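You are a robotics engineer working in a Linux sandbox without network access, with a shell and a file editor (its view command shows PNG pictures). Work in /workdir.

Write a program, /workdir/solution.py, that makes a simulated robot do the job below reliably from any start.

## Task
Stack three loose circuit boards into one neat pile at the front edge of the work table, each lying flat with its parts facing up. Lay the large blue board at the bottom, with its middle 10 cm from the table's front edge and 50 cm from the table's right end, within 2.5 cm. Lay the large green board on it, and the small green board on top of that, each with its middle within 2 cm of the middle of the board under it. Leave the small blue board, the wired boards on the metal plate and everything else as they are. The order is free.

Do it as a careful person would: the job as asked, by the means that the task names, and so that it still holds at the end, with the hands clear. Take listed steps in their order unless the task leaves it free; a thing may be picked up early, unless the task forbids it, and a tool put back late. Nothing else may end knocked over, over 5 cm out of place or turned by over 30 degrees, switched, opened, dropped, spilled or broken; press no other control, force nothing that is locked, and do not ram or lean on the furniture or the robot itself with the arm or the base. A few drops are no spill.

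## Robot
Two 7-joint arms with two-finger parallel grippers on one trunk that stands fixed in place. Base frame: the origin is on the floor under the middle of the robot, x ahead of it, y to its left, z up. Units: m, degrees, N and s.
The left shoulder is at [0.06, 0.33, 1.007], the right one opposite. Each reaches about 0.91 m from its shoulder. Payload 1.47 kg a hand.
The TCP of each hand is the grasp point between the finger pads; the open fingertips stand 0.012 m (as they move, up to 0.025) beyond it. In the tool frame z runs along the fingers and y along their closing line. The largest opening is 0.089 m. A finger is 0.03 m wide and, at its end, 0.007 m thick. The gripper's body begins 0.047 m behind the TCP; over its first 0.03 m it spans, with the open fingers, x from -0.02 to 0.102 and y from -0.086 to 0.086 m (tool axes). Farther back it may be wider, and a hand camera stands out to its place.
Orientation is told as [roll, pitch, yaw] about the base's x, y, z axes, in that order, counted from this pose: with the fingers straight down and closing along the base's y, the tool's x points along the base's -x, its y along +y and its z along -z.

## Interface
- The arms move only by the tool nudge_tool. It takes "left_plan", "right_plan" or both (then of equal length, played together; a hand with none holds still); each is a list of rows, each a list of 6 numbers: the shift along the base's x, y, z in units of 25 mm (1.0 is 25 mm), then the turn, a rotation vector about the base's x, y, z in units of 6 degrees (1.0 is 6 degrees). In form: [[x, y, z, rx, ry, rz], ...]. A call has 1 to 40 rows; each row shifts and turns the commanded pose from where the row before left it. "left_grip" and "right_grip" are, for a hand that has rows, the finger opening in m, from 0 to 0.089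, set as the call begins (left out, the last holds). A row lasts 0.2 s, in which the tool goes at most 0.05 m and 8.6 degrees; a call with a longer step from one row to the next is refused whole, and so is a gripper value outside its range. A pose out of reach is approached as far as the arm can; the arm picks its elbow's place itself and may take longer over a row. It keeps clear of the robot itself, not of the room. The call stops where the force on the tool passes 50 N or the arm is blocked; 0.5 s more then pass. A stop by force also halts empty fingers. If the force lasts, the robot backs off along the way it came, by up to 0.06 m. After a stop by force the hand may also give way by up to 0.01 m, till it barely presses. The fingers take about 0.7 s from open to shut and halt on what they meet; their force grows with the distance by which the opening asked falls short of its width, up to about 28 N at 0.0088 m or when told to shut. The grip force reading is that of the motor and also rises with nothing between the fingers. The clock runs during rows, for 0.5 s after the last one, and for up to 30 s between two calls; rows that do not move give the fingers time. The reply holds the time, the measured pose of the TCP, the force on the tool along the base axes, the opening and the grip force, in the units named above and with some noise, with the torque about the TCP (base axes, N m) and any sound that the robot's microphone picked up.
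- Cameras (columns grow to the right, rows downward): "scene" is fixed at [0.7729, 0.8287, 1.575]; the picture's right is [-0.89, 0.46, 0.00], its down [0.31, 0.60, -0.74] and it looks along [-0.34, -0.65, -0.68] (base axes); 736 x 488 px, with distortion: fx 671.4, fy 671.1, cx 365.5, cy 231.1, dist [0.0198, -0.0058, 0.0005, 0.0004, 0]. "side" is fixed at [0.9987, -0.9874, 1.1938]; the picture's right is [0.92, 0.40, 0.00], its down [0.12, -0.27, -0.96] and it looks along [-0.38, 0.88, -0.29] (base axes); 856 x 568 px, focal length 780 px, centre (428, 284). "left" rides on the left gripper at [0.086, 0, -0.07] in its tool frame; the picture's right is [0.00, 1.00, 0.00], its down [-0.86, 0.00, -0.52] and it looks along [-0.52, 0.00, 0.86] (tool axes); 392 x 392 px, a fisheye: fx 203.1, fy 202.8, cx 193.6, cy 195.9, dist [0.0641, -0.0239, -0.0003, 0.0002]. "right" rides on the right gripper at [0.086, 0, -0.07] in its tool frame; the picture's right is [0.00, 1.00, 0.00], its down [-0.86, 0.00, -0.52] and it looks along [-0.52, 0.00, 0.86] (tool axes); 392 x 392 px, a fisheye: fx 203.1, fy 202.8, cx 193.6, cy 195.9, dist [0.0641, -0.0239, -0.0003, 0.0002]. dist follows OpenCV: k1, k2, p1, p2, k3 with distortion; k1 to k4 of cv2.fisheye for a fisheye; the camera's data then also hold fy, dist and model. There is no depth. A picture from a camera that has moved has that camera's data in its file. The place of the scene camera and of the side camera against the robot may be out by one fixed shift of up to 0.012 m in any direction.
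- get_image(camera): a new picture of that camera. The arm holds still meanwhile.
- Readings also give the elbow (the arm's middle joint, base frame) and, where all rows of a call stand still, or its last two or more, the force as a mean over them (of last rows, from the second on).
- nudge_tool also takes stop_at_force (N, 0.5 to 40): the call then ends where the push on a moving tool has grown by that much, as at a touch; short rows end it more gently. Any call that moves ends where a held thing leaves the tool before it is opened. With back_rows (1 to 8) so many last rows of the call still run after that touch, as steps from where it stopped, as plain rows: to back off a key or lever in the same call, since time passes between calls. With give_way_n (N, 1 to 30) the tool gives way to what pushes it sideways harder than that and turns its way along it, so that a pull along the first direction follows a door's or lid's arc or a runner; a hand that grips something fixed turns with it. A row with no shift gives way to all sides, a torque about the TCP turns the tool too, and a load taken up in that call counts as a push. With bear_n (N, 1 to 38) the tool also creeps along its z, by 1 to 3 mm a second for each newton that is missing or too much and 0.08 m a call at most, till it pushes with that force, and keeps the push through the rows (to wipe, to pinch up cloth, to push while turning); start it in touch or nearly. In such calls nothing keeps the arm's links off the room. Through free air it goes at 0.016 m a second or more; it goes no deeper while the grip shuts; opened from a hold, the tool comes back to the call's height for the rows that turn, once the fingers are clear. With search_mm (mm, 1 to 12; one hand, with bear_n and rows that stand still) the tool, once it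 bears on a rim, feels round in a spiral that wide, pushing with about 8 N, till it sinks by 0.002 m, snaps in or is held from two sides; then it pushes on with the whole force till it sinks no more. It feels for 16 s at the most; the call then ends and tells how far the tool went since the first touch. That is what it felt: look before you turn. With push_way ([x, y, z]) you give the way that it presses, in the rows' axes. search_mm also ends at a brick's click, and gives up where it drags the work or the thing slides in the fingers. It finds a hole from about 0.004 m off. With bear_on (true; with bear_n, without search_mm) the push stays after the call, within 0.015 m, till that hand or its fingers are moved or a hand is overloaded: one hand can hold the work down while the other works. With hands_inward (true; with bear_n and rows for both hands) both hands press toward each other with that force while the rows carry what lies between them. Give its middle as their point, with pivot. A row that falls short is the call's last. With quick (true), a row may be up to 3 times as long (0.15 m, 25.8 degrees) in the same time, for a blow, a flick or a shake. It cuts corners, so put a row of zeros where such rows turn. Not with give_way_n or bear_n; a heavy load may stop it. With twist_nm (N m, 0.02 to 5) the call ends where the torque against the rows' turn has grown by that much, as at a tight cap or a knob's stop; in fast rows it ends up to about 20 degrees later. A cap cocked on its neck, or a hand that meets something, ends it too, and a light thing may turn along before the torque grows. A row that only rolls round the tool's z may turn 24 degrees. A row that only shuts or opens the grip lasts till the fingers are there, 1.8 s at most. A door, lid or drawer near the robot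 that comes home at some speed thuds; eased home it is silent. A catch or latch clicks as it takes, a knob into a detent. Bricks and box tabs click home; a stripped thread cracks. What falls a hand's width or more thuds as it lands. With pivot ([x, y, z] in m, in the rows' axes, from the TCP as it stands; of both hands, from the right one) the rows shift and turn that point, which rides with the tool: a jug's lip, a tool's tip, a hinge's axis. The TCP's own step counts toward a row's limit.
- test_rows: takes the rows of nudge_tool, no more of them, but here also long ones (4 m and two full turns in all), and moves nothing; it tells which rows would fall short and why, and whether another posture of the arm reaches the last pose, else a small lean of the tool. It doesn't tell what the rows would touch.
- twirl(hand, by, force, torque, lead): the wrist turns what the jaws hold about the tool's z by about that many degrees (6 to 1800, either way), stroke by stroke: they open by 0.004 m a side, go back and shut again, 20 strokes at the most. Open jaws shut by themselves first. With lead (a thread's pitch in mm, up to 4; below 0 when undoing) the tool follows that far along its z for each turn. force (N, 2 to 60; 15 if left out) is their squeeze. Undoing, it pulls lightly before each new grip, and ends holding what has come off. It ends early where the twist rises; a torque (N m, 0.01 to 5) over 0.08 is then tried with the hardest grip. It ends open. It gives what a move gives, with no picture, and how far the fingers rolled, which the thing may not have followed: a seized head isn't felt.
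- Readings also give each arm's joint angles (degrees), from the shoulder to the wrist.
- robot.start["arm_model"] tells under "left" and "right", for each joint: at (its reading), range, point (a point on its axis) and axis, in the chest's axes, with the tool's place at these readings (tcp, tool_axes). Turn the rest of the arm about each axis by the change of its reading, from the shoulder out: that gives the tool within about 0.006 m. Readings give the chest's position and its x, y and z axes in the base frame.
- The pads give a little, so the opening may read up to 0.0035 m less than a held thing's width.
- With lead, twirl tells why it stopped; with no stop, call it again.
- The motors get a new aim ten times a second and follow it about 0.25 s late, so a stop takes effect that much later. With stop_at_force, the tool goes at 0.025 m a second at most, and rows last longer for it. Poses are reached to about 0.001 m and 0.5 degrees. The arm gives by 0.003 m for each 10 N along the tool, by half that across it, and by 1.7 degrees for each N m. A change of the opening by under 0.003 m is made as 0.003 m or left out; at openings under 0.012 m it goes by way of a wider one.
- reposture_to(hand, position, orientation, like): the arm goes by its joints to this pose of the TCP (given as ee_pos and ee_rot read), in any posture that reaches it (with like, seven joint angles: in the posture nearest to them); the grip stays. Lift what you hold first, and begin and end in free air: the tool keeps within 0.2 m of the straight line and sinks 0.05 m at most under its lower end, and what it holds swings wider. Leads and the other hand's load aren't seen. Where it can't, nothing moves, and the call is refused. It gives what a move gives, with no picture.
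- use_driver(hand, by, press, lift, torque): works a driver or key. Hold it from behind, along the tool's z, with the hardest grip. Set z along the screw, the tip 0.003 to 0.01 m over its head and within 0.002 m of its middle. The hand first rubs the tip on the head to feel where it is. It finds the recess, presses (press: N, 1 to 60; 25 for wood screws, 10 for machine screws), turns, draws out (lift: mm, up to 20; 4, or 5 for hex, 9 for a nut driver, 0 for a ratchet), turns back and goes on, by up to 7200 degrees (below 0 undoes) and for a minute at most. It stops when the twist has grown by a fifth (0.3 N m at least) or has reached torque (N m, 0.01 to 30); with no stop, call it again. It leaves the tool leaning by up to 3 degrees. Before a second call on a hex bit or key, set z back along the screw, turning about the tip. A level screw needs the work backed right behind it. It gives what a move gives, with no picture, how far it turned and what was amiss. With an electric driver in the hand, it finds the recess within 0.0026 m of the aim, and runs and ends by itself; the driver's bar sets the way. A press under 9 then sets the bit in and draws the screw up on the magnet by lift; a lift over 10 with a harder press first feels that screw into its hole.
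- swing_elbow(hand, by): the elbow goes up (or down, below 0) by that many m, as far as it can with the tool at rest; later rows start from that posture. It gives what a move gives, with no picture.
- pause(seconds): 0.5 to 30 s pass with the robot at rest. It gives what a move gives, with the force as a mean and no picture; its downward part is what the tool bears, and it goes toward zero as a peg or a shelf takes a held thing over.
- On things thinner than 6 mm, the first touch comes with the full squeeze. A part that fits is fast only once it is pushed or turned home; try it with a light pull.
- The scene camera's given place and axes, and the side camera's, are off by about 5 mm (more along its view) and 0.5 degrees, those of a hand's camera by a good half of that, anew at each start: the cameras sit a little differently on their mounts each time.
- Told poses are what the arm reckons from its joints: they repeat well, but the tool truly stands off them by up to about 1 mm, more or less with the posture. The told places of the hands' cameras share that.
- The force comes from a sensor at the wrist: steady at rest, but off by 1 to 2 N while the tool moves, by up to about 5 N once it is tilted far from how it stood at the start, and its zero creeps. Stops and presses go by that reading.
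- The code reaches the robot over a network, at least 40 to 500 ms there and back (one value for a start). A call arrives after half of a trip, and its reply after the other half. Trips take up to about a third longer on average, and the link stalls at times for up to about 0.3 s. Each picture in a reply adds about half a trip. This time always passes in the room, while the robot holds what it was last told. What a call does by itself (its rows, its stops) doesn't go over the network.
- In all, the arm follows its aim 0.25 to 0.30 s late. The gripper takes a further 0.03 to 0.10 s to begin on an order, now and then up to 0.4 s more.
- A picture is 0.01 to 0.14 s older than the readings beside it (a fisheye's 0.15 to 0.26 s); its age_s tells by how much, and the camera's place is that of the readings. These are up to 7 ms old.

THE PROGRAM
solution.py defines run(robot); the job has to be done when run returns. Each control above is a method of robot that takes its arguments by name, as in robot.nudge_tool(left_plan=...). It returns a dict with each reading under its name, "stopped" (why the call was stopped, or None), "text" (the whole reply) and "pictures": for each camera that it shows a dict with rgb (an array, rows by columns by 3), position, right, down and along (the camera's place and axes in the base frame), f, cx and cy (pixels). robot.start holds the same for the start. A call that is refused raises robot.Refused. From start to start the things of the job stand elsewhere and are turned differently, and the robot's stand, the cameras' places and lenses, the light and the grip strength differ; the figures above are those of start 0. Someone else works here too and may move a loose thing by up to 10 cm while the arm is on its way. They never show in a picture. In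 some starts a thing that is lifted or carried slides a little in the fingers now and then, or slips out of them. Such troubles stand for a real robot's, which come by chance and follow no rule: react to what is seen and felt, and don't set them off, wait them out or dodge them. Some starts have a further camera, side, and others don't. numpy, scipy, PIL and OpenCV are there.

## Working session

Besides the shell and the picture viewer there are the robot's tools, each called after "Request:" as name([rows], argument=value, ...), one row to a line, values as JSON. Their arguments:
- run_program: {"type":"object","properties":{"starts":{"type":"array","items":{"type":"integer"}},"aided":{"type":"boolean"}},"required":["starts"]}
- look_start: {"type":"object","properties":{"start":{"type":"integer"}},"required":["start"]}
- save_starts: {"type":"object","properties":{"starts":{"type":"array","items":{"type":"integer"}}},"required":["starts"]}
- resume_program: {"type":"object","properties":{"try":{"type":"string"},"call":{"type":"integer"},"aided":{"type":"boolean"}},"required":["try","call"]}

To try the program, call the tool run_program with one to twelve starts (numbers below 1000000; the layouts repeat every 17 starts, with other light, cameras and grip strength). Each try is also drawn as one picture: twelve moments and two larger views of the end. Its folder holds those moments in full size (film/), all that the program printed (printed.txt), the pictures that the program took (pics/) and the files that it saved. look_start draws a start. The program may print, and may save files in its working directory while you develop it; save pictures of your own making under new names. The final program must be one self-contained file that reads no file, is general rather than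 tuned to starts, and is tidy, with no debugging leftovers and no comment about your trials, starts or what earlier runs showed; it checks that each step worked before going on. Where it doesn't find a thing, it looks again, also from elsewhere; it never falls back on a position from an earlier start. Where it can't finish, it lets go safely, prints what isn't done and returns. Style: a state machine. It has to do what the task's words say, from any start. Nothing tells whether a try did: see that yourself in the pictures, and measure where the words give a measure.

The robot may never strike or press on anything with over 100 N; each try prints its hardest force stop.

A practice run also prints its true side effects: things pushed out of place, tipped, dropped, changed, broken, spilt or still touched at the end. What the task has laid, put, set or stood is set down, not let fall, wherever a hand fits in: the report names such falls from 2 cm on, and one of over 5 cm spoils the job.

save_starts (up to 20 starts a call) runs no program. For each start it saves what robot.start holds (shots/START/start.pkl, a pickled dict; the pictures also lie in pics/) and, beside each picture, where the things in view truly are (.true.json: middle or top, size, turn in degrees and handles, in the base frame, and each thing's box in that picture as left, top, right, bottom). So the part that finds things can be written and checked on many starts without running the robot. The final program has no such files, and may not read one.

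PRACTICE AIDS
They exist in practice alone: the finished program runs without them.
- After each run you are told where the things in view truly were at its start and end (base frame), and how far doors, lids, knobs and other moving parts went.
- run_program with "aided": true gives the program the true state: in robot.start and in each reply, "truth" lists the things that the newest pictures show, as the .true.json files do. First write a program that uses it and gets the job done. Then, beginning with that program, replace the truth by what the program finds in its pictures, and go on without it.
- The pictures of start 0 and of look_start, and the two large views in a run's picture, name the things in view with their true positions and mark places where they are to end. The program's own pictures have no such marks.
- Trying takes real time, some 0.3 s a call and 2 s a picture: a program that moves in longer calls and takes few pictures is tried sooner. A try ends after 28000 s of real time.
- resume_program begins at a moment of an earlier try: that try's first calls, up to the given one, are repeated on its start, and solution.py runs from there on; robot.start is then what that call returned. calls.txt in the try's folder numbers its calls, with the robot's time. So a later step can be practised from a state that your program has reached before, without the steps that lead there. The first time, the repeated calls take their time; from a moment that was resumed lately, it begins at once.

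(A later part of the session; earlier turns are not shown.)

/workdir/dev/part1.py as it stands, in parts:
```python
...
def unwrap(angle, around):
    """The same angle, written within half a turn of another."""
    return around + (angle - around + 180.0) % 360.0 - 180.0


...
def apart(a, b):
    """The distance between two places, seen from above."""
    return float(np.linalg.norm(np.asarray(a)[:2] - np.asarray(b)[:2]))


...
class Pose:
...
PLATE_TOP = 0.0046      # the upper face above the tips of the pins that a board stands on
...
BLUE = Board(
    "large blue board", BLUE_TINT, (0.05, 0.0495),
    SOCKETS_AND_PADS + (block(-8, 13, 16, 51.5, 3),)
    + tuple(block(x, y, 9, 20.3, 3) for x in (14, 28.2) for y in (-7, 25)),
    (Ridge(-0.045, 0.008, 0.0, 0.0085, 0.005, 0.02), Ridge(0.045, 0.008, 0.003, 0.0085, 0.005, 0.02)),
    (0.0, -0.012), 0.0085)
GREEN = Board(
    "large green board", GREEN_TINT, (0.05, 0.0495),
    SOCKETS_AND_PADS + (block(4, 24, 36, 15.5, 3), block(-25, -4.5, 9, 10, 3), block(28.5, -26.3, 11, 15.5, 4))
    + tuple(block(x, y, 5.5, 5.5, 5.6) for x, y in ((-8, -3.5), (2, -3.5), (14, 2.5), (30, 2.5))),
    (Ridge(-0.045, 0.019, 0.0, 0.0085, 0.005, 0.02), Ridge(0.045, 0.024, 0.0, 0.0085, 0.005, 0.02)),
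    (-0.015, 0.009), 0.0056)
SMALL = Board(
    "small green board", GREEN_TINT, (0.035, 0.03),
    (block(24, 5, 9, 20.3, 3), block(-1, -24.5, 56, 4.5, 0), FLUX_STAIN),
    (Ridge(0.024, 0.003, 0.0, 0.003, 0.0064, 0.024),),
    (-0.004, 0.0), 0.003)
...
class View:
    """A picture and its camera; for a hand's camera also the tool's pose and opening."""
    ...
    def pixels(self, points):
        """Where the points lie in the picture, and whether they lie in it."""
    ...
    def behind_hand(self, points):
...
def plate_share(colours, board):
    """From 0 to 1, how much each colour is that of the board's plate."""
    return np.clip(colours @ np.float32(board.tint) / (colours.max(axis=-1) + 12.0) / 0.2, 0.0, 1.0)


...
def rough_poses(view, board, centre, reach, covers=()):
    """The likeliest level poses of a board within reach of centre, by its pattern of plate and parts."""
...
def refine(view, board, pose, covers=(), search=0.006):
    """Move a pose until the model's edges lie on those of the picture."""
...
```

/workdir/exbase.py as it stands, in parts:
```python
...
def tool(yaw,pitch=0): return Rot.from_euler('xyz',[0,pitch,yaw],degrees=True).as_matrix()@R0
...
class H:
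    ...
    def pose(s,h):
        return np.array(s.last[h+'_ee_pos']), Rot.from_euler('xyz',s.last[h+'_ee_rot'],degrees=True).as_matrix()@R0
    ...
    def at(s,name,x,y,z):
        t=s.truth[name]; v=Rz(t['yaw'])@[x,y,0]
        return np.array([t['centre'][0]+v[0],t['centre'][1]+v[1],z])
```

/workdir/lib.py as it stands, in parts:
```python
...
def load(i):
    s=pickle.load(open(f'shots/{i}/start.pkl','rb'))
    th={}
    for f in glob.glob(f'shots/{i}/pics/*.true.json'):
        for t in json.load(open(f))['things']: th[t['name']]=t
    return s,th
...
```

```bash
cd /workdir/dev; cat > t_hand.py <<'E'
import sys,time,glob,pickle; sys.path.insert(0,'/workdir'); import os; os.chdir('/workdir')
from part1 import *
from PIL import Image
N={'video board':BLUE,'sound board':GREEN,'serial board':SMALL}
R0=np.diag([-1.,1,-1])
def view(f):
    d=pickle.load(open(f,'rb')); h=f.split('_')[-0+0] if 0 else os.path.basename(f).split('_')[1]
    if h not in('left','right'): return None,d
    L=d['last']; tool=Pose(np.array(L[h+'_ee_pos']),Rotation.from_euler('xyz',L[h+'_ee_rot'],degrees=True).as_matrix()@R0)
    return View(d['pic'],tool,L[h+'_width']),d
if __name__=='__main__':
  for f in sorted(glob.glob(sys.argv[1])):
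    v,d=view(f)
    if v is None: continue
    out=[]; t0=time.time()
    for n,b in N.items():
        t=d['truth'][n]; z=t['foot_top_z'][0]+PLATE_TOP
        if apart(t['centre'],v.tool.at)>0.2: out.append(' '*48); continue
        fits=[refine(v,b,p) for p in rough_poses(v,b,np.array([*t['centre'][:2],z]),0.1)]
        ok=[f for f in fits if apart(f.pose.at,t['centre'])<.01 and abs(unwrap(f.pose.yaw-t['yaw'],0))<10]
        bad=[f for f in fits if not any(f is o for o in ok)]
        g=max(ok,key=lambda f:f.match,default=None); w=max(bad,key=lambda f:f.match,default=None)
        out.append(('MISS'+' '*34 if g is None else '%.2f/%.2f d%4.1f %4.1f z%5.1f y%4.1f t%3.1f'%(g.match,g.seen,*(1e3*(g.pose.at[:2]-t['centre'][:2])),1e3*(g.pose.at[2]-z),unwrap(g.pose.yaw-t['yaw'],0),g.pose.tilt))+(' w%.2f/%.2f'%(w.match,w.seen) if w else ' '*10))
    print('%-22s'%os.path.basename(f)[:-4][:22],' | '.join(out),'%.1fs'%(time.time()-t0))
E
python3 t_hand.py 'runs/003_start14/p*.pkl'; python3 t_hand.py 'runs/002_start0/p*.pkl'
python3 - <<'E'
from t_hand import *
ims=[]
for k in [3,6,11,19,21,27,30,31,34,8]:
    v,d=view(glob.glob('runs/003_start14/p%02d*'%k)[0])
    u,w=np.meshgrid(np.arange(392),np.arange(392))
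    p=v.picture; pts=cv2.fisheye.undistortPoints(np.stack([u,w],-1).reshape(-1,1,2).astype(float),np.array([[p['f'],0,p['cx']],[0,p['fy'],p['cy']],[0,0,1]]),p['dist']).reshape(392,392,2)
    P=v.eye+np.concatenate([pts,np.ones((392,392,1))],-1)@v.axes*0.5
    hid=v.behind_hand(P)|~v.pixels(P)[2]
    im=v.rgb.copy(); im[hid]=im[hid]*.7+[80,0,0]; 
    sh=np.stack([0*u,plate_share(v.rgb,GREEN),plate_share(v.rgb,BLUE)],-1)*255
    ims.append(np.vstack([im,sh]).clip(0,255).astype(np.uint8))
Image.fromarray(np.vstack([np.hstack(ims[:5]),np.hstack(ims[5:])])).save('pics/o.png')
E
```

```text
p01_left_home                                                           |                                                  |                                                  0.0s
p02_right_home                                                          |                                                  |                                                  0.0s
p03_left_video_hover   0.69/0.86 d-1.5  0.3 z -0.3 y-0.1 t0.8 w0.40/0.83 |                                                  |                                                  0.1s
p04_left_video_down    0.63/0.71 d 6.1 -0.2 z  2.2 y-0.4 t3.2 w0.41/0.84 |                                                  |                                                  0.1s
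p05_left_video_closed  0.60/0.58 d 6.8 -0.4 z  2.9 y-1.2 t2.8 w0.37/0.87 |                                                  |                                                  0.2s
p06_left_video_lifted  0.60/0.58 d 6.7 -0.5 z  2.7 y-0.5 t2.3 w0.35/0.89 |                                                  |                                                  0.2s
p07_left_video_over    0.59/0.60 d 0.3  6.2 z -0.7 y-0.1 t1.7 w0.37/0.90 |                                                  | 0.83/0.32 d-2.6 -0.9 z  0.3 y-0.4 t0.2 w0.61/0.59 0.2s
p08_left_video_set     0.61/0.60 d-0.4  7.2 z -0.8 y 0.2 t1.4 w0.37/0.92 |                                                  | 0.81/0.17 d-1.6 -0.6 z  0.0 y-1.1 t0.0 w0.39/0.60 0.2s
p09_left_video_free    0.63/0.72 d-0.2  7.2 z -0.3 y 0.0 t0.3 w0.37/0.93 |                                                  | 0.79/0.17 d-1.6 -0.6 z  0.0 y-0.8 t0.0 w0.38/0.61 0.2s
p10_left_video_after   0.69/0.90 d-0.2 -0.2 z -0.2 y 0.0 t0.6 w0.36/0.90 |                                                  | 0.75/0.99 d 1.4 -1.8 z -1.6 y-0.2 t0.8 w0.55/0.99 0.2s
p11_right_sound_hover                                                   | 0.80/0.84 d 0.7  1.6 z -1.1 y-0.3 t0.4 w0.43/0.83 |                                                  0.1s
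p12_right_sound_down                                                    | 0.69/0.56 d 6.0 -2.7 z  5.1 y 0.9 t1.4 w0.38/0.60 |                                                  0.1s
p13_right_sound_closed                                                  | 0.69/0.69 d 6.3 -2.9 z  5.4 y 0.9 t1.5 w0.41/0.72 |                                                  0.1s
p14_right_sound_lifted                                                  | 0.70/0.83 d 3.6  1.2 z  2.9 y 0.3 t0.6 w0.37/0.85 |                                                  0.1s
p15_right_sound_over   0.70/0.81 d 1.3  0.9 z  1.4 y 0.4 t0.2 w0.39/0.90 | MISS                                             | MISS                                             0.2s
p16_right_sound_set    0.68/0.65 d 1.2  0.9 z  0.8 y 0.2 t0.6 w0.44/0.88 | MISS                                             | MISS                                             0.1s
p17_right_sound_free   0.68/0.59 d 1.5  0.3 z  0.8 y-0.4 t0.7 w0.47/0.84 | MISS                                             | MISS                                             0.1s
p18_right_sound_after  0.73/0.89 d 1.4 -0.0 z  1.2 y-0.1 t0.4 w0.38/0.96 | MISS                                             | 0.75/0.88 d 2.2  0.9 z -0.1 y-0.3 t0.5 w0.58/0.73 0.2s
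p19_right_serial_look  0.49/0.27 d 3.9 -4.2 z -5.5 y 9.5 t0.4 w0.55/0.43 | MISS                                             | 0.79/1.00 d-0.2  3.0 z -1.9 y-0.0 t0.6 w0.47/1.00 0.2s
p20_right_serial_hover MISS                                             | MISS                                             | 0.58/0.68 d 7.5  1.8 z -1.8 y 0.1 t0.3 w0.69/0.43 0.1s
p21_right_serial_touch MISS                                             | MISS                                             | 0.80/0.63 d-0.0  2.4 z  0.5 y 0.2 t2.2 w0.63/0.50 0.1s
p23_right_serial_drag  MISS                                             | MISS                                             | 0.78/0.73 d 0.5  2.3 z  0.4 y 0.9 t2.6 w0.50/0.58 0.1s
p24_right_serial_drag  0.71/0.73 d-0.2  3.6 z  3.5 y-0.4 t6.1 w0.42/0.47 | MISS                                   w0.62/0.34 | 0.79/0.73 d 0.8  2.2 z  0.6 y 1.0 t2.8 w0.48/0.58 0.4s
p25_right_serial_drag  0.72/0.84 d-0.5  2.0 z  1.4 y 0.4 t0.4 w0.45/1.00 | 0.78/0.56 d 0.2  0.7 z  1.3 y 0.5 t1.0 w0.40/0.80 | MISS                                   w0.50/0.97 0.3s
p26_right_serial_look  0.72/0.92 d-0.2  2.0 z  6.6 y-0.3 t5.0 w0.42/0.86 | 0.71/0.63 d 0.1  2.1 z  0.3 y 0.4 t0.8 w0.42/0.79 | 0.74/1.00 d 0.5  2.9 z -0.5 y 0.3 t1.1 w0.37/1.00 0.3s
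p27_right_serial_hover 0.64/1.00 d 1.3  2.6 z  0.9 y 0.2 t0.4 w0.45/1.00 | 0.68/1.00 d 1.7  2.3 z  1.0 y 0.3 t0.7 w0.35/1.00 | 0.72/0.93 d 1.1  2.7 z -0.8 y 0.6 t0.5 w0.51/0.88 0.3s
p28_right_serial_down  0.76/0.61 d 0.4  2.4 z  1.2 y-0.3 t0.7 w0.54/0.47 | 0.70/0.75 d 2.1  2.4 z  2.4 y 0.3 t1.2 w0.43/0.74 | MISS                                   w0.45/0.79 0.3s
p29_right_serial_close 0.72/0.70 d 0.6  2.3 z  1.0 y-0.3 t0.7 w0.53/0.63 | 0.72/0.80 d 2.0  1.4 z  2.0 y-0.6 t1.0 w0.44/0.79 | MISS                                   w0.55/0.51 0.3s
p30_right_serial_lifte 0.66/0.96 d 1.7  2.5 z  0.8 y 0.1 t0.3 w0.44/0.84 | 0.65/1.00 d 1.6  1.1 z  0.5 y-0.3 t0.5 w0.34/1.00 | MISS                                   w0.40/0.92 0.3s
p31_right_serial_over  MISS                                   w0.47/0.74 |                                                  | 0.77/0.61 d-0.3  1.7 z  0.4 y 0.5 t1.7 w0.54/0.51 0.2s
p32_right_serial_set   MISS                                   w0.48/0.70 |                                                  | 0.75/0.60 d 0.1  1.6 z  0.8 y 1.0 t2.4 w0.54/0.51 0.2s
p33_right_serial_free  MISS                                   w0.50/0.71 |                                                  | 0.76/0.76 d-0.2  1.8 z  1.4 y 0.4 t1.2 w0.47/0.71 0.2s
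p34_right_serial_after MISS                                   w0.51/0.96 |                                                  | 0.75/1.00 d 0.1  2.4 z  2.6 y 0.2 t0.3 w0.42/1.00 0.2s
p01_right_a                                                             | 0.78/1.00 d 0.6  1.1 z -4.3 y-0.3 t0.1 w0.47/1.00 | 0.75/1.00 d 0.2  2.3 z -3.4 y-0.7 t0.5 w0.49/1.00 0.2s
p02_right_b                                                             | 0.79/1.00 d 0.3  1.3 z -2.9 y-0.3 t0.7 w0.38/1.00 | 0.77/1.00 d 0.6  3.0 z -3.0 y-0.4 t0.3 w0.47/1.00 0.2s
p03_right_c                                                             | 0.76/1.00 d-0.0  1.2 z -2.5 y-0.1 t0.3 w0.44/1.00 | 0.79/0.92 d 0.6  2.5 z -2.7 y-0.2 t0.1 w0.48/0.97 0.2s
p04_right_d                                                             | 0.76/0.69 d 0.2  1.3 z -2.1 y-0.2 t0.1 w0.41/0.78 | 0.77/1.00 d 0.5  2.5 z -2.3 y-0.4 t0.2 w0.46/1.00 0.2s
p05_right_e                                                             | MISS                                   w0.50/0.51 |                                                  0.1sTraceback (most recent call last):
  File "<stdin>", line 1, in <module>
  File "/workdir/dev/t_hand.py", line 2, in <module>
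    from part1 import *
ModuleNotFoundError: No module named 'part1'
```

View /workdir/pics/o.png

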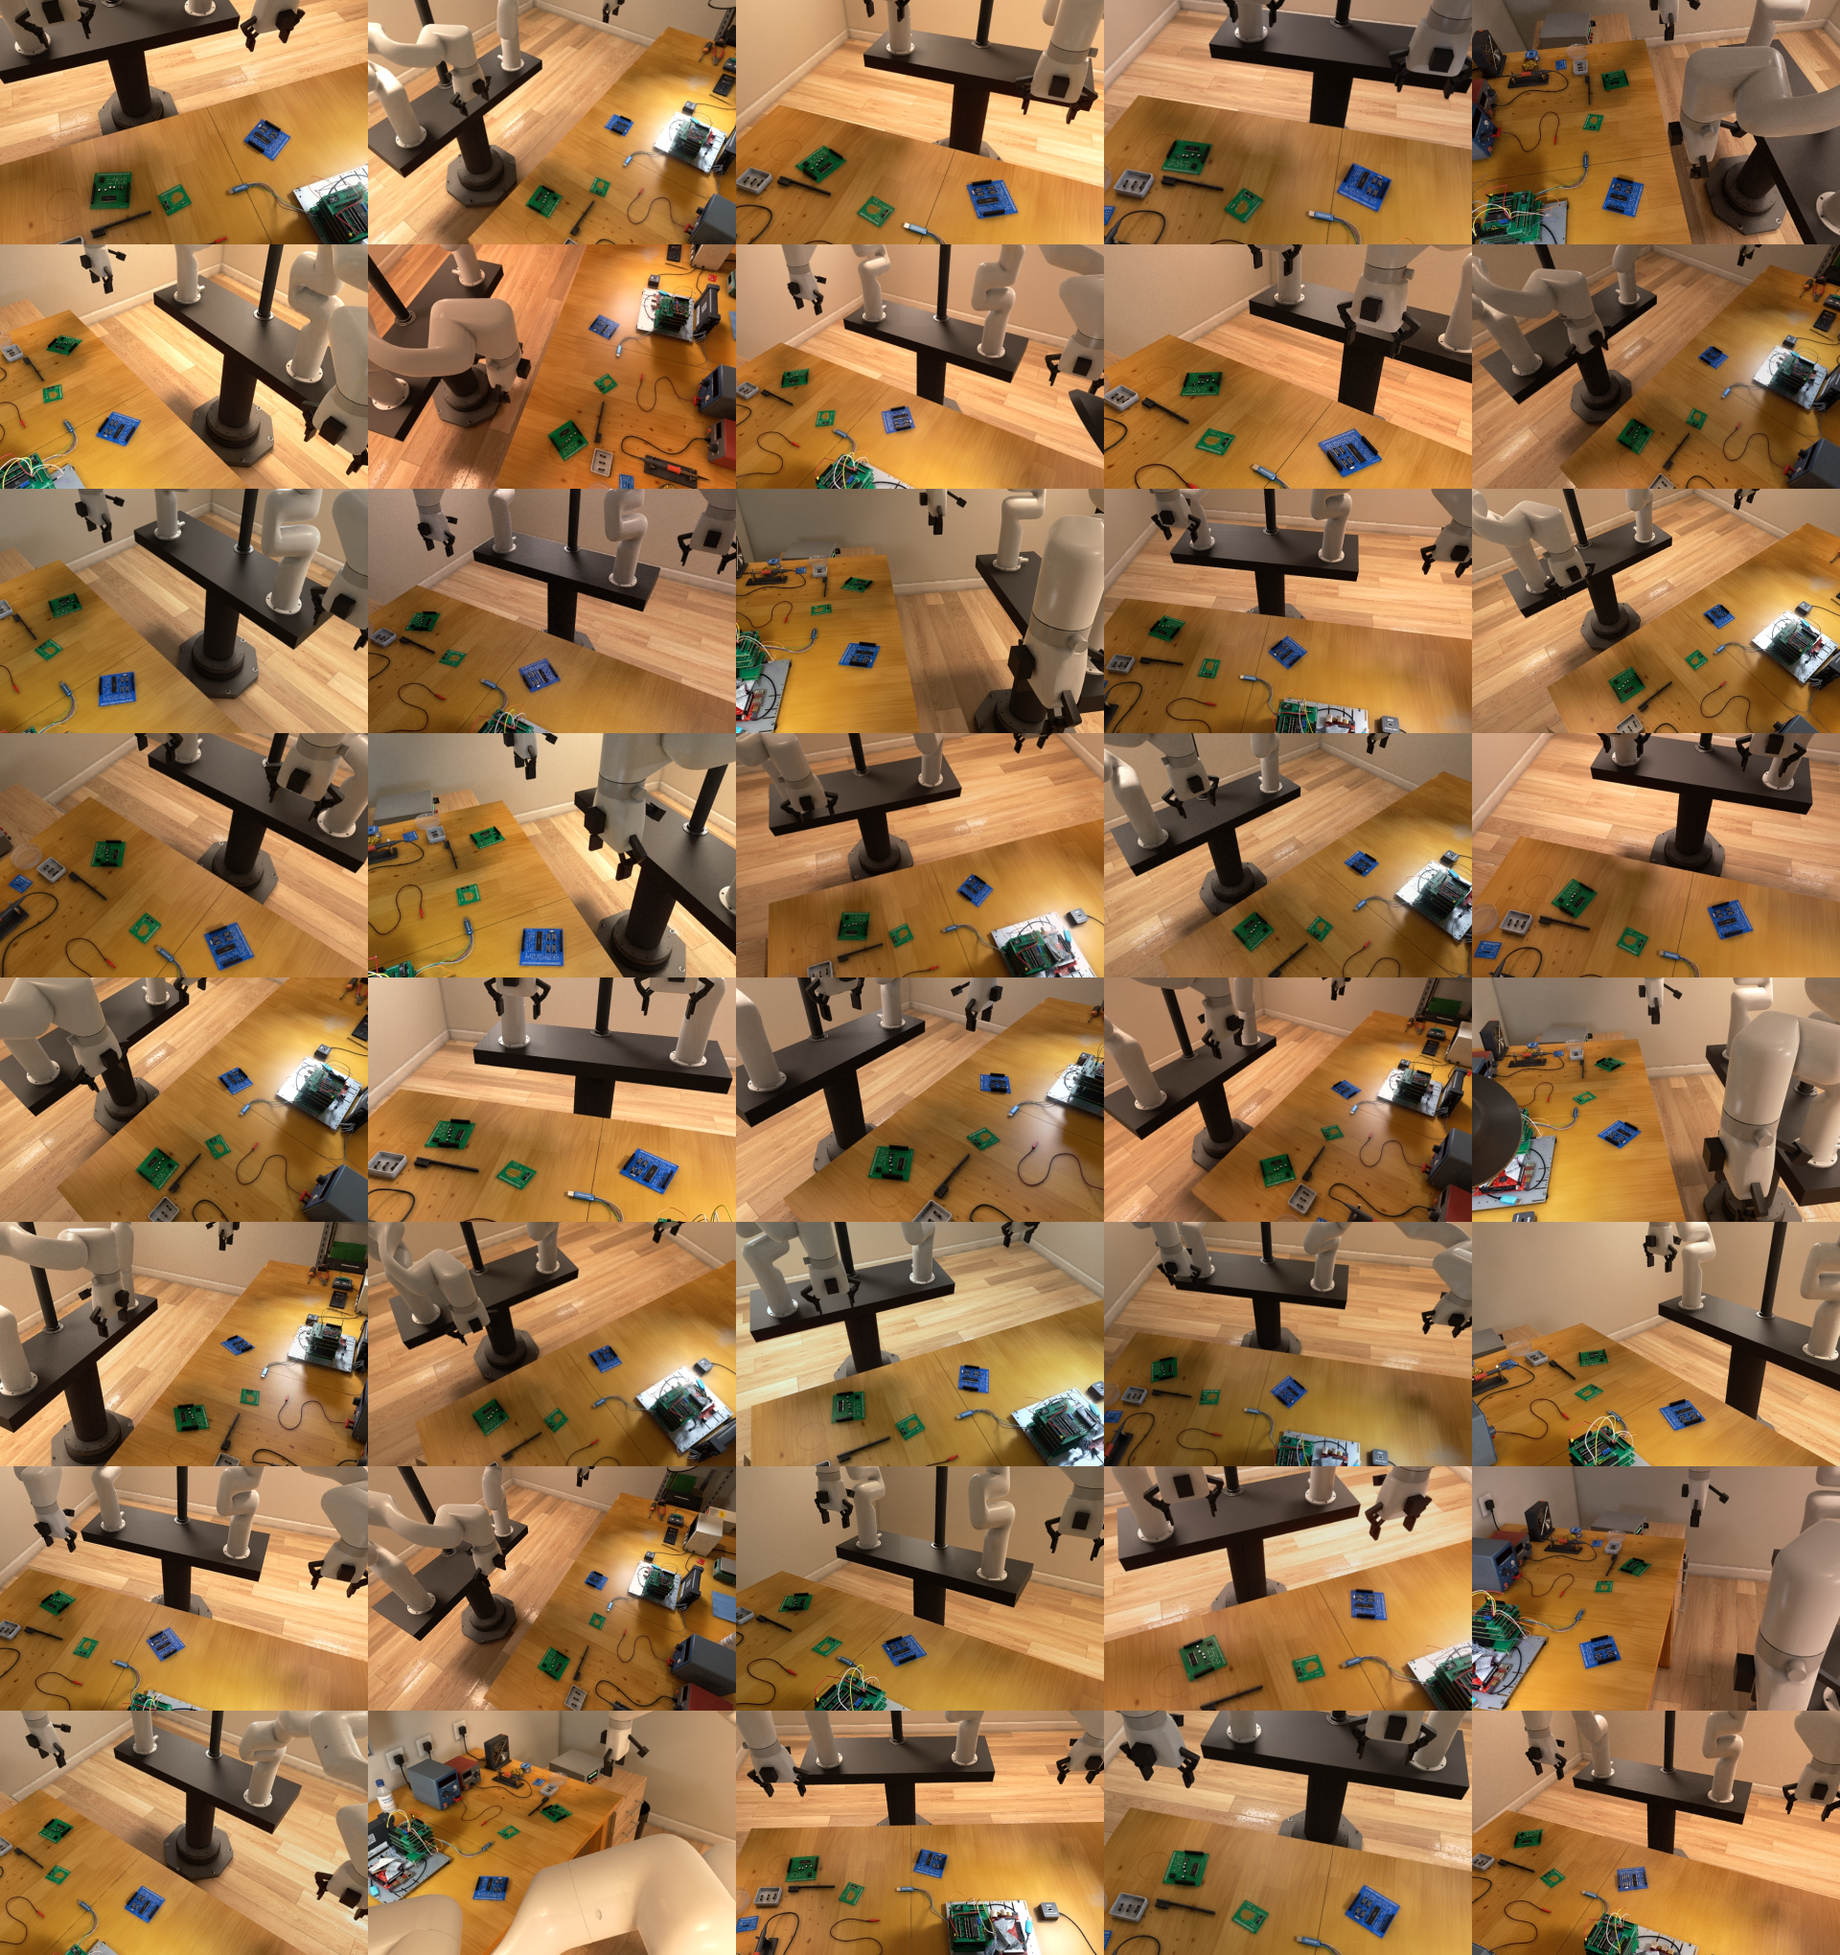

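```bash
cd /workdir; ls; ls dev; cat dev/part1.py
```

```text
crop.py
dev
exbase.py
grid.py
lib.py
mont.py
pics
runs
shots
solution.py
start0
part1.py
t_hand.py
t_scene.py
"""Stack three loose circuit boards at the front edge of the work table.

The boards are found by fitting a model of each to the pictures of the hand cameras. Each is
pinched by a part that stands up from it, carried low and set down by touch; one that lies out
of reach is first drawn closer under a fingertip. A state machine surveys the table again after
every move and takes its next move from what it sees.

Units are metres, degrees and newtons, in the robot's base frame.
"""
from dataclasses import dataclass

import cv2
import numpy as np
from scipy.ndimage import gaussian_filter1d
from scipy.spatial.transform import Rotation

# ------------------------------------------------------------------------------------ geometry

UP = np.array([0.0, 0.0, 1.0])


def turn(yaw, pitch=0.0):
    return Rotation.from_euler("xyz", [0.0, pitch, yaw], degrees=True).as_matrix()


def unwrap(angle, around):
    """The same angle, written within half a turn of another."""
    return around + (angle - around + 180.0) % 360.0 - 180.0


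def lifted(points, z):
    """Points of a plane as 3-d points at height z."""
    points = np.asarray(points, float)[..., :2]
    return np.concatenate([points, np.full(points.shape[:-1] + (1,), z)], axis=-1)


def grid(xs, ys):
    """The points of a grid, rows along ys and columns along xs."""
    return np.stack(np.meshgrid(xs, ys), axis=-1)


def span(half, step):
    count = int(round(half / step))
    return np.arange(-count, count + 1) * step


def apart(a, b):
    """The distance between two places, seen from above."""
    return float(np.linalg.norm(np.asarray(a)[:2] - np.asarray(b)[:2]))


@dataclass
class Pose:
    at: np.ndarray
    axes: np.ndarray

    @property
    def yaw(self):
        return float(np.degrees(np.arctan2(self.axes[1, 0], self.axes[0, 0])))

    @property
    def tilt(self):
        return float(np.degrees(np.arccos(np.clip(self.axes[2, 2], -1.0, 1.0))))

    def world(self, points):
        return np.asarray(points) @ self.axes.T + self.at

    def local(self, points):
        return (np.asarray(points) - self.at) @ self.axes

    def carrying(self, relative):
        return Pose(self.world(relative.at), self.axes @ relative.axes)

    def relative(self, other):
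        return Pose(self.local(other.at), self.axes.T @ other.axes)


# -------------------------------------------------------------------------------------- boards
# A board's frame lies in the middle of its plate's upper face.

PLATE_TOP = 0.0046      # the upper face above the tips of the pins that a board stands on


def block(x, y, width, length, height):
    """A part of a board, given in mm, as (outline, height)."""
    corners = np.array([[-1, -1], [1, -1], [1, 1], [-1, 1]]) * [width / 2, length / 2] + [x, y]
    return corners / 1000.0, height / 1000.0


@dataclass(frozen=True)
class Ridge:
    """A place to pinch a board: a part that runs along the board's y."""
    x: float
    y: float
    floor: float        # what the fingertips come down on, above the plate
    top: float
    width: float
    opening: float


@dataclass(frozen=True, eq=False)
class Board:
    name: str
    tint: tuple         # weights of red, green and blue that are positive on the plate alone
    half: tuple
    parts: tuple
    ridges: tuple
    spot: tuple         # a bare place for a fingertip to draw the board by
    height: float       # of what carries the next board, above the plate

    @property
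    def radius(self):
        return float(np.hypot(*self.half))

    def outline(self, margin=0.0):
        return np.array([[-1, -1], [1, -1], [1, 1], [-1, 1]]) * (np.array(self.half) + margin)

    def bare_plate(self, eye, half, step):
        """A map, half wide to each side, of where the plate itself shows from the point eye."""
        size = len(span(half, step))
        mask = np.zeros((size, size), np.uint8)

        def paint(points, value):
            pixels = cv2.convexHull((points / step + size // 2).astype(np.float32))
            cv2.fillConvexPoly(mask, np.round(pixels * 16).astype(np.int32), value, cv2.LINE_AA, 4)

        paint(self.outline(-step / 2), 255)
        for foot, height in self.parts:
            head = eye[:2] + (foot - eye[:2]) * eye[2] / (eye[2] - height)
            paint(np.vstack([foot, head]), 0)
        return mask.astype(np.float32) / 255.0


GREEN_TINT, BLUE_TINT = (-0.75, 1.0, -0.4), (-0.45, -0.7, 1.0)
SOCKETS_AND_PADS = (block(-45, 10, 5, 51, 8.5), block(45, 10, 5, 51, 8.5), block(-1, -44.4, 87, 4.5, 0))
FLUX_STAIN = (np.array([[-27, 0], [-25, 7], [-12, 12], [7, 14.5], [10, -1], [2, -10], [-6, -15],
                        [-15, -14.5], [-24, -8]]) / 1000.0, 0.0)

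BLUE = Board(
    "large blue board", BLUE_TINT, (0.05, 0.0495),
    SOCKETS_AND_PADS + (block(-8, 13, 16, 51.5, 3),)
    + tuple(block(x, y, 9, 20.3, 3) for x in (14, 28.2) for y in (-7, 25)),
    (Ridge(-0.045, 0.008, 0.0, 0.0085, 0.005, 0.02), Ridge(0.045, 0.008, 0.003, 0.0085, 0.005, 0.02)),
    (0.0, -0.012), 0.0085)
GREEN = Board(
    "large green board", GREEN_TINT, (0.05, 0.0495),
    SOCKETS_AND_PADS + (block(4, 24, 36, 15.5, 3), block(-25, -4.5, 9, 10, 3), block(28.5, -26.3, 11, 15.5, 4))
    + tuple(block(x, y, 5.5, 5.5, 5.6) for x, y in ((-8, -3.5), (2, -3.5), (14, 2.5), (30, 2.5))),
    (Ridge(-0.045, 0.019, 0.0, 0.0085, 0.005, 0.02), Ridge(0.045, 0.024, 0.0, 0.0085, 0.005, 0.02)),
    (-0.015, 0.009), 0.0056)
SMALL = Board(
    "small green board", GREEN_TINT, (0.035, 0.03),
    (block(24, 5, 9, 20.3, 3), block(-1, -24.5, 56, 4.5, 0), FLUX_STAIN),
    (Ridge(0.024, 0.003, 0.0, 0.003, 0.0064, 0.024),),
    (-0.004, 0.0), 0.003)
PILE = (BLUE, GREEN, SMALL)


# -------------------------------------------------------------------------------------- vision

def fingertip(opening):
    """How far the fingertips stand beyond the TCP."""
    return float(np.interp(opening, [0.0, 0.02, 0.045, 0.07, 0.089], [0.024, 0.0246, 0.0232, 0.0182, 0.0117]))


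class View:
    """A picture and its camera; for a hand's camera also the tool's pose and opening."""

    def __init__(self, picture, tool=None, opening=0.0):
        self.picture, self.tool, self.opening = picture, tool, opening
        self.rgb = np.asarray(picture["rgb"], np.float32)
        self.eye = np.asarray(picture["position"], float)
        self.axes = np.array([picture["right"], picture["down"], picture["along"]], float)

    def pixels(self, points):
        """Where the points lie in the picture, and whether they lie in it."""
        camera = self.picture
        x, y, z = np.moveaxis((points - self.eye) @ self.axes.T, -1, 0)
        k = camera.get("dist", np.zeros(5))
        off_axis = np.hypot(x, y) + 1e-9
        angle = np.arctan2(off_axis, z)
        if camera.get("model") == "fisheye":
            scale = angle * np.polyval([k[3], k[2], k[1], k[0], 1.0], angle ** 2) / off_axis
            a, b = x * scale, y * scale
        else:
            a, b = x / np.maximum(z, 1e-3), y / np.maximum(z, 1e-3)
            r2 = a * a + b * b
            scale = np.polyval([k[4], k[1], k[0], 1.0], r2)
            a, b = (a * scale + 2 * k[2] * a * b + k[3] * (r2 + 2 * a * a),
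                    b * scale + 2 * k[3] * a * b + k[2] * (r2 + 2 * b * b))
        u, v = camera["f"] * a + camera["cx"], camera.get("fy", camera["f"]) * b + camera["cy"]
        rows, columns = self.rgb.shape[:2]
        inside = (angle < np.radians(60)) & (u > 1) & (v > 1) & (u < columns - 2) & (v < rows - 2)
        return u.astype(np.float32), v.astype(np.float32), inside

    def behind_hand(self, points):
        if self.tool is None:
            return np.zeros(points.shape[:-1], bool)
        eye = self.tool.local(self.eye)
        ray = self.tool.local(points) - eye
        hidden = np.zeros(points.shape[:-1], bool)
        for depth in np.linspace(0.019, -0.017, 7):
            share = (depth - eye[0]) / np.minimum(ray[..., 0], -1e-6)
            side = np.abs(eye[1] + share * ray[..., 1]) - self.opening / 2
            along = eye[2] + share * ray[..., 2]
            finger = (along < fingertip(self.opening) + 0.003) & (side > -0.003) & (side < 0.017)
            linkage = (along < -0.012) & (side > -0.003) & (side < 0.05)
            hidden |= (share < 1.0) & (finger | linkage | (along < -0.04))
        return hidden

    def behind_board(self, points, board, pose):
        eye = pose.local(self.eye)
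        ray = pose.local(points) - eye
        hidden = np.zeros(points.shape[:-1], bool)
        for height in (-0.002, board.height):
            crossing = eye[:2] + ray[..., :2] * (height - eye[2]) / np.minimum(ray[..., 2:], -1e-6)
            hidden |= np.all(np.abs(crossing) < np.array(board.half) + 0.001, axis=-1)
        return hidden

    def colours(self, points, covers=()):
        """The colours at an array of points, and which of them the camera really sees."""
        u, v, seen = self.pixels(points)
        seen &= ~self.behind_hand(points)
        for board, pose in covers:
            seen &= ~self.behind_board(points, board, pose)
        return cv2.remap(self.rgb, u, v, cv2.INTER_LINEAR), seen

    def grain(self, point):
        """The size of a pixel on a level surface at that point."""
        ray = self.eye - point
        distance = np.linalg.norm(ray)
        return distance / self.picture["f"] * np.sqrt(distance / max(ray[2], 0.02))


def plate_share(colours, board):
    """From 0 to 1, how much each colour is that of the board's plate."""
    return np.clip(colours @ np.float32(board.tint) / (colours.max(axis=-1) + 12.0) / 0.2, 0.0, 1.0)


@dataclass
class Fit:
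    pose: Pose
    match: float        # how well the board's pattern agrees with the picture, up to 1
    seen: float         # the share of the board's edges that the camera sees

    @property
    def good(self):
        return self.match > 0.6 and self.seen > 0.4


def rough_poses(view, board, centre, reach, covers=()):
    """The likeliest level poses of a board within reach of centre, by its pattern of plate and parts."""
    step, half = 0.002, board.radius + 0.008
    offsets = span(reach + half, step)
    colours, seen = view.colours(lifted(grid(offsets, offsets) + centre[:2], centre[2]), covers)
    share = plate_share(colours, board) * seen
    evidence = (share - 0.5 * seen).astype(np.float32)
    border = len(span(half, step)) // 2
    side = 2 * int(board.half[1] / step) + 1
    count, labels = cv2.connectedComponents((cv2.blur(share, (side, side)) > 0.22).astype(np.uint8))
    own = np.abs(grid(span(half, step), span(half, step))) - board.half
    weight = np.where(own.max(axis=-1) < 0, 1.0, 0.6) * (own.max(axis=-1) < 0.008)
    found = []
    for label in range(1, count):
        rows, columns = np.nonzero(labels[border:-border, border:-border] == label)
        if len(rows) == 0:
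            continue
        top, left = rows.min(), columns.min()
        window = evidence[top:rows.max() + 2 * border + 1, left:columns.max() + 2 * border + 1]
        corner = centre[:2] + offsets[[left + border, top + border]]
        middle = lifted(corner + step * np.array([np.ptp(columns), np.ptp(rows)]) / 2, centre[2])
        for yaw in range(0, 360, 6):
            plate = board.bare_plate(Pose(middle, turn(yaw)).local(view.eye), half, step)
            pattern = ((plate - np.average(plate, weights=weight)) * weight).astype(np.float32)
            pattern = cv2.warpAffine(pattern, cv2.getRotationMatrix2D((border, border), -yaw, 1.0), pattern.shape)
            _, score, _, place = cv2.minMaxLoc(cv2.matchTemplate(window, pattern, cv2.TM_CCORR))
            found.append((score, Pose(lifted(corner + step * np.array(place), centre[2]), turn(yaw))))
    poses = []
    for _, pose in sorted(found, key=lambda entry: -entry[0]):
        if all(apart(pose.at, other.at) > 0.02 or abs(unwrap(pose.yaw - other.yaw, 0)) > 25 for other in poses):
            poses.append(pose)
        if len(poses) == 4:
            break
    return poses


def model_edges(board, eye):
    """Points on the borders of the bare plate as seen from eye, with normals that point off the plate."""
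    step, half = 0.0004, max(board.half) + 0.004
    plate = board.bare_plate(eye, half, step)
    contours, _ = cv2.findContours((plate > 0.5).astype(np.uint8), cv2.RETR_LIST, cv2.CHAIN_APPROX_NONE)
    columns, rows = np.vstack(contours)[::5, 0].T
    smooth = cv2.GaussianBlur(plate, (0, 0), 1.5)
    slope = np.stack(np.gradient(smooth)[::-1], axis=-1)[rows, columns]
    steep = np.linalg.norm(slope, axis=1, keepdims=True) + 1e-6
    normals = -slope / steep
    points = np.stack([columns, rows], axis=1) + normals * (smooth[rows, columns, None] - 0.5) / steep
    return ((points - len(plate) // 2) * step)[steep[:, 0] > 0.18], normals[steep[:, 0] > 0.18]


def refine(view, board, pose, covers=(), search=0.006):
    """Move a pose until the model's edges lie on those of the picture."""
    first, grain = pose, view.grain(pose.at)
    near = np.clip(0.001 / grain, 0.05, 1.0) ** 2
    stiffness = 1.0 / np.array([0.05, 0.05, 0.02 * near, 0.12 * near, 0.12 * near, 1.0])
    seen = np.zeros(1)
    for reach in np.geomspace(search, 0.0015, 8):
        eye = pose.local(view.eye)
        if eye[2] < 0.03:
            return Fit(first, 0.0, 0.0)
        points, normals = model_edges(board, eye)
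        offsets = span(reach + grain, grain / 3)
        colours, visible = view.colours(pose.world(lifted(points[:, None] + offsets[:, None] * normals[:, None], 0.0)), covers)
        seen = visible[:, np.abs(offsets) < 1.5 * grain].all(axis=1)
        if seen.sum() < 20:
            return Fit(first, 0.0, 0.0)
        fall = -gaussian_filter1d(colours @ np.float32(board.tint), 2.0, axis=1, order=1, mode="nearest") * visible
        peak = np.argmax((fall * np.exp(-0.5 * (offsets / reach) ** 2))[:, 1:-1], axis=1) + 1
        before, strength, after = (fall[np.arange(len(peak)), peak + i] for i in (-1, 0, 1))
        shift = offsets[peak] + grain / 3 * np.clip((after - before) / np.maximum(4 * strength - 2 * (before + after), 1e-6), -1, 1)
        trust = np.clip(strength / (np.percentile(strength[seen], 70) + 1e-6), 0.0, 1.0) ** 2 * seen
        rise = np.sum(normals * (points - eye[:2]), axis=1) / eye[2]
        lever = points[:, 0] * normals[:, 1] - points[:, 1] * normals[:, 0]
        effect = np.column_stack([normals, rise, rise * points[:, 1], -rise * points[:, 0], lever])
        so_far = np.concatenate([pose.axes.T @ (pose.at - first.at), Rotation.from_matrix(first.axes.T @ pose.axes).as_rotvec()])
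        change = np.zeros(6)
        for tolerance in (reach, reach / 2, reach / 3):
            weight = np.sqrt(trust) / (1.0 + ((shift - effect @ change) / tolerance) ** 2) / (2 * grain)
            change = np.linalg.lstsq(np.vstack([effect * weight[:, None], np.diag(stiffness)]),
                                     np.concatenate([shift * weight, -so_far * stiffness]), rcond=None)[0]
        pose = pose.carrying(Pose(change[:3], Rotation.from_rotvec(change[3:]).as_matrix()))
    return Fit(pose, pattern_match(view, board, pose, covers), float(seen.mean()))


def pattern_match(view, board, pose, covers=()):
    """The correlation between the board's pattern of plate and parts at that pose and the picture."""
    step, half = 0.001, max(board.half) + 0.004
    points = grid(span(half, step), span(half, step))
    colours, seen = view.colours(pose.world(lifted(points, 0.0)), covers)
    seen &= np.all(np.abs(points) < np.array(board.half) + 0.003, axis=-1)
    plate = board.bare_plate(pose.local(view.eye), half, step)
    plate = cv2.GaussianBlur(plate, (0, 0), view.grain(pose.at) / step)[seen]
    share = plate_share(colours, board)[seen]
    if len(share) < 100 or share.std() < 0.1 or plate.std() < 0.1:
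        return 0.0
    return float(np.corrcoef(plate, share)[0, 1])


def find(view, board, centre, reach, covers=()):
    """The best fit of a board within reach of centre, or None."""
    fits = [refine(view, board, pose, covers) for pose in rough_poses(view, board, centre, reach, covers)]
    return max((fit for fit in fits if fit.good), key=lambda fit: fit.match * fit.seen ** 0.25, default=None)
```

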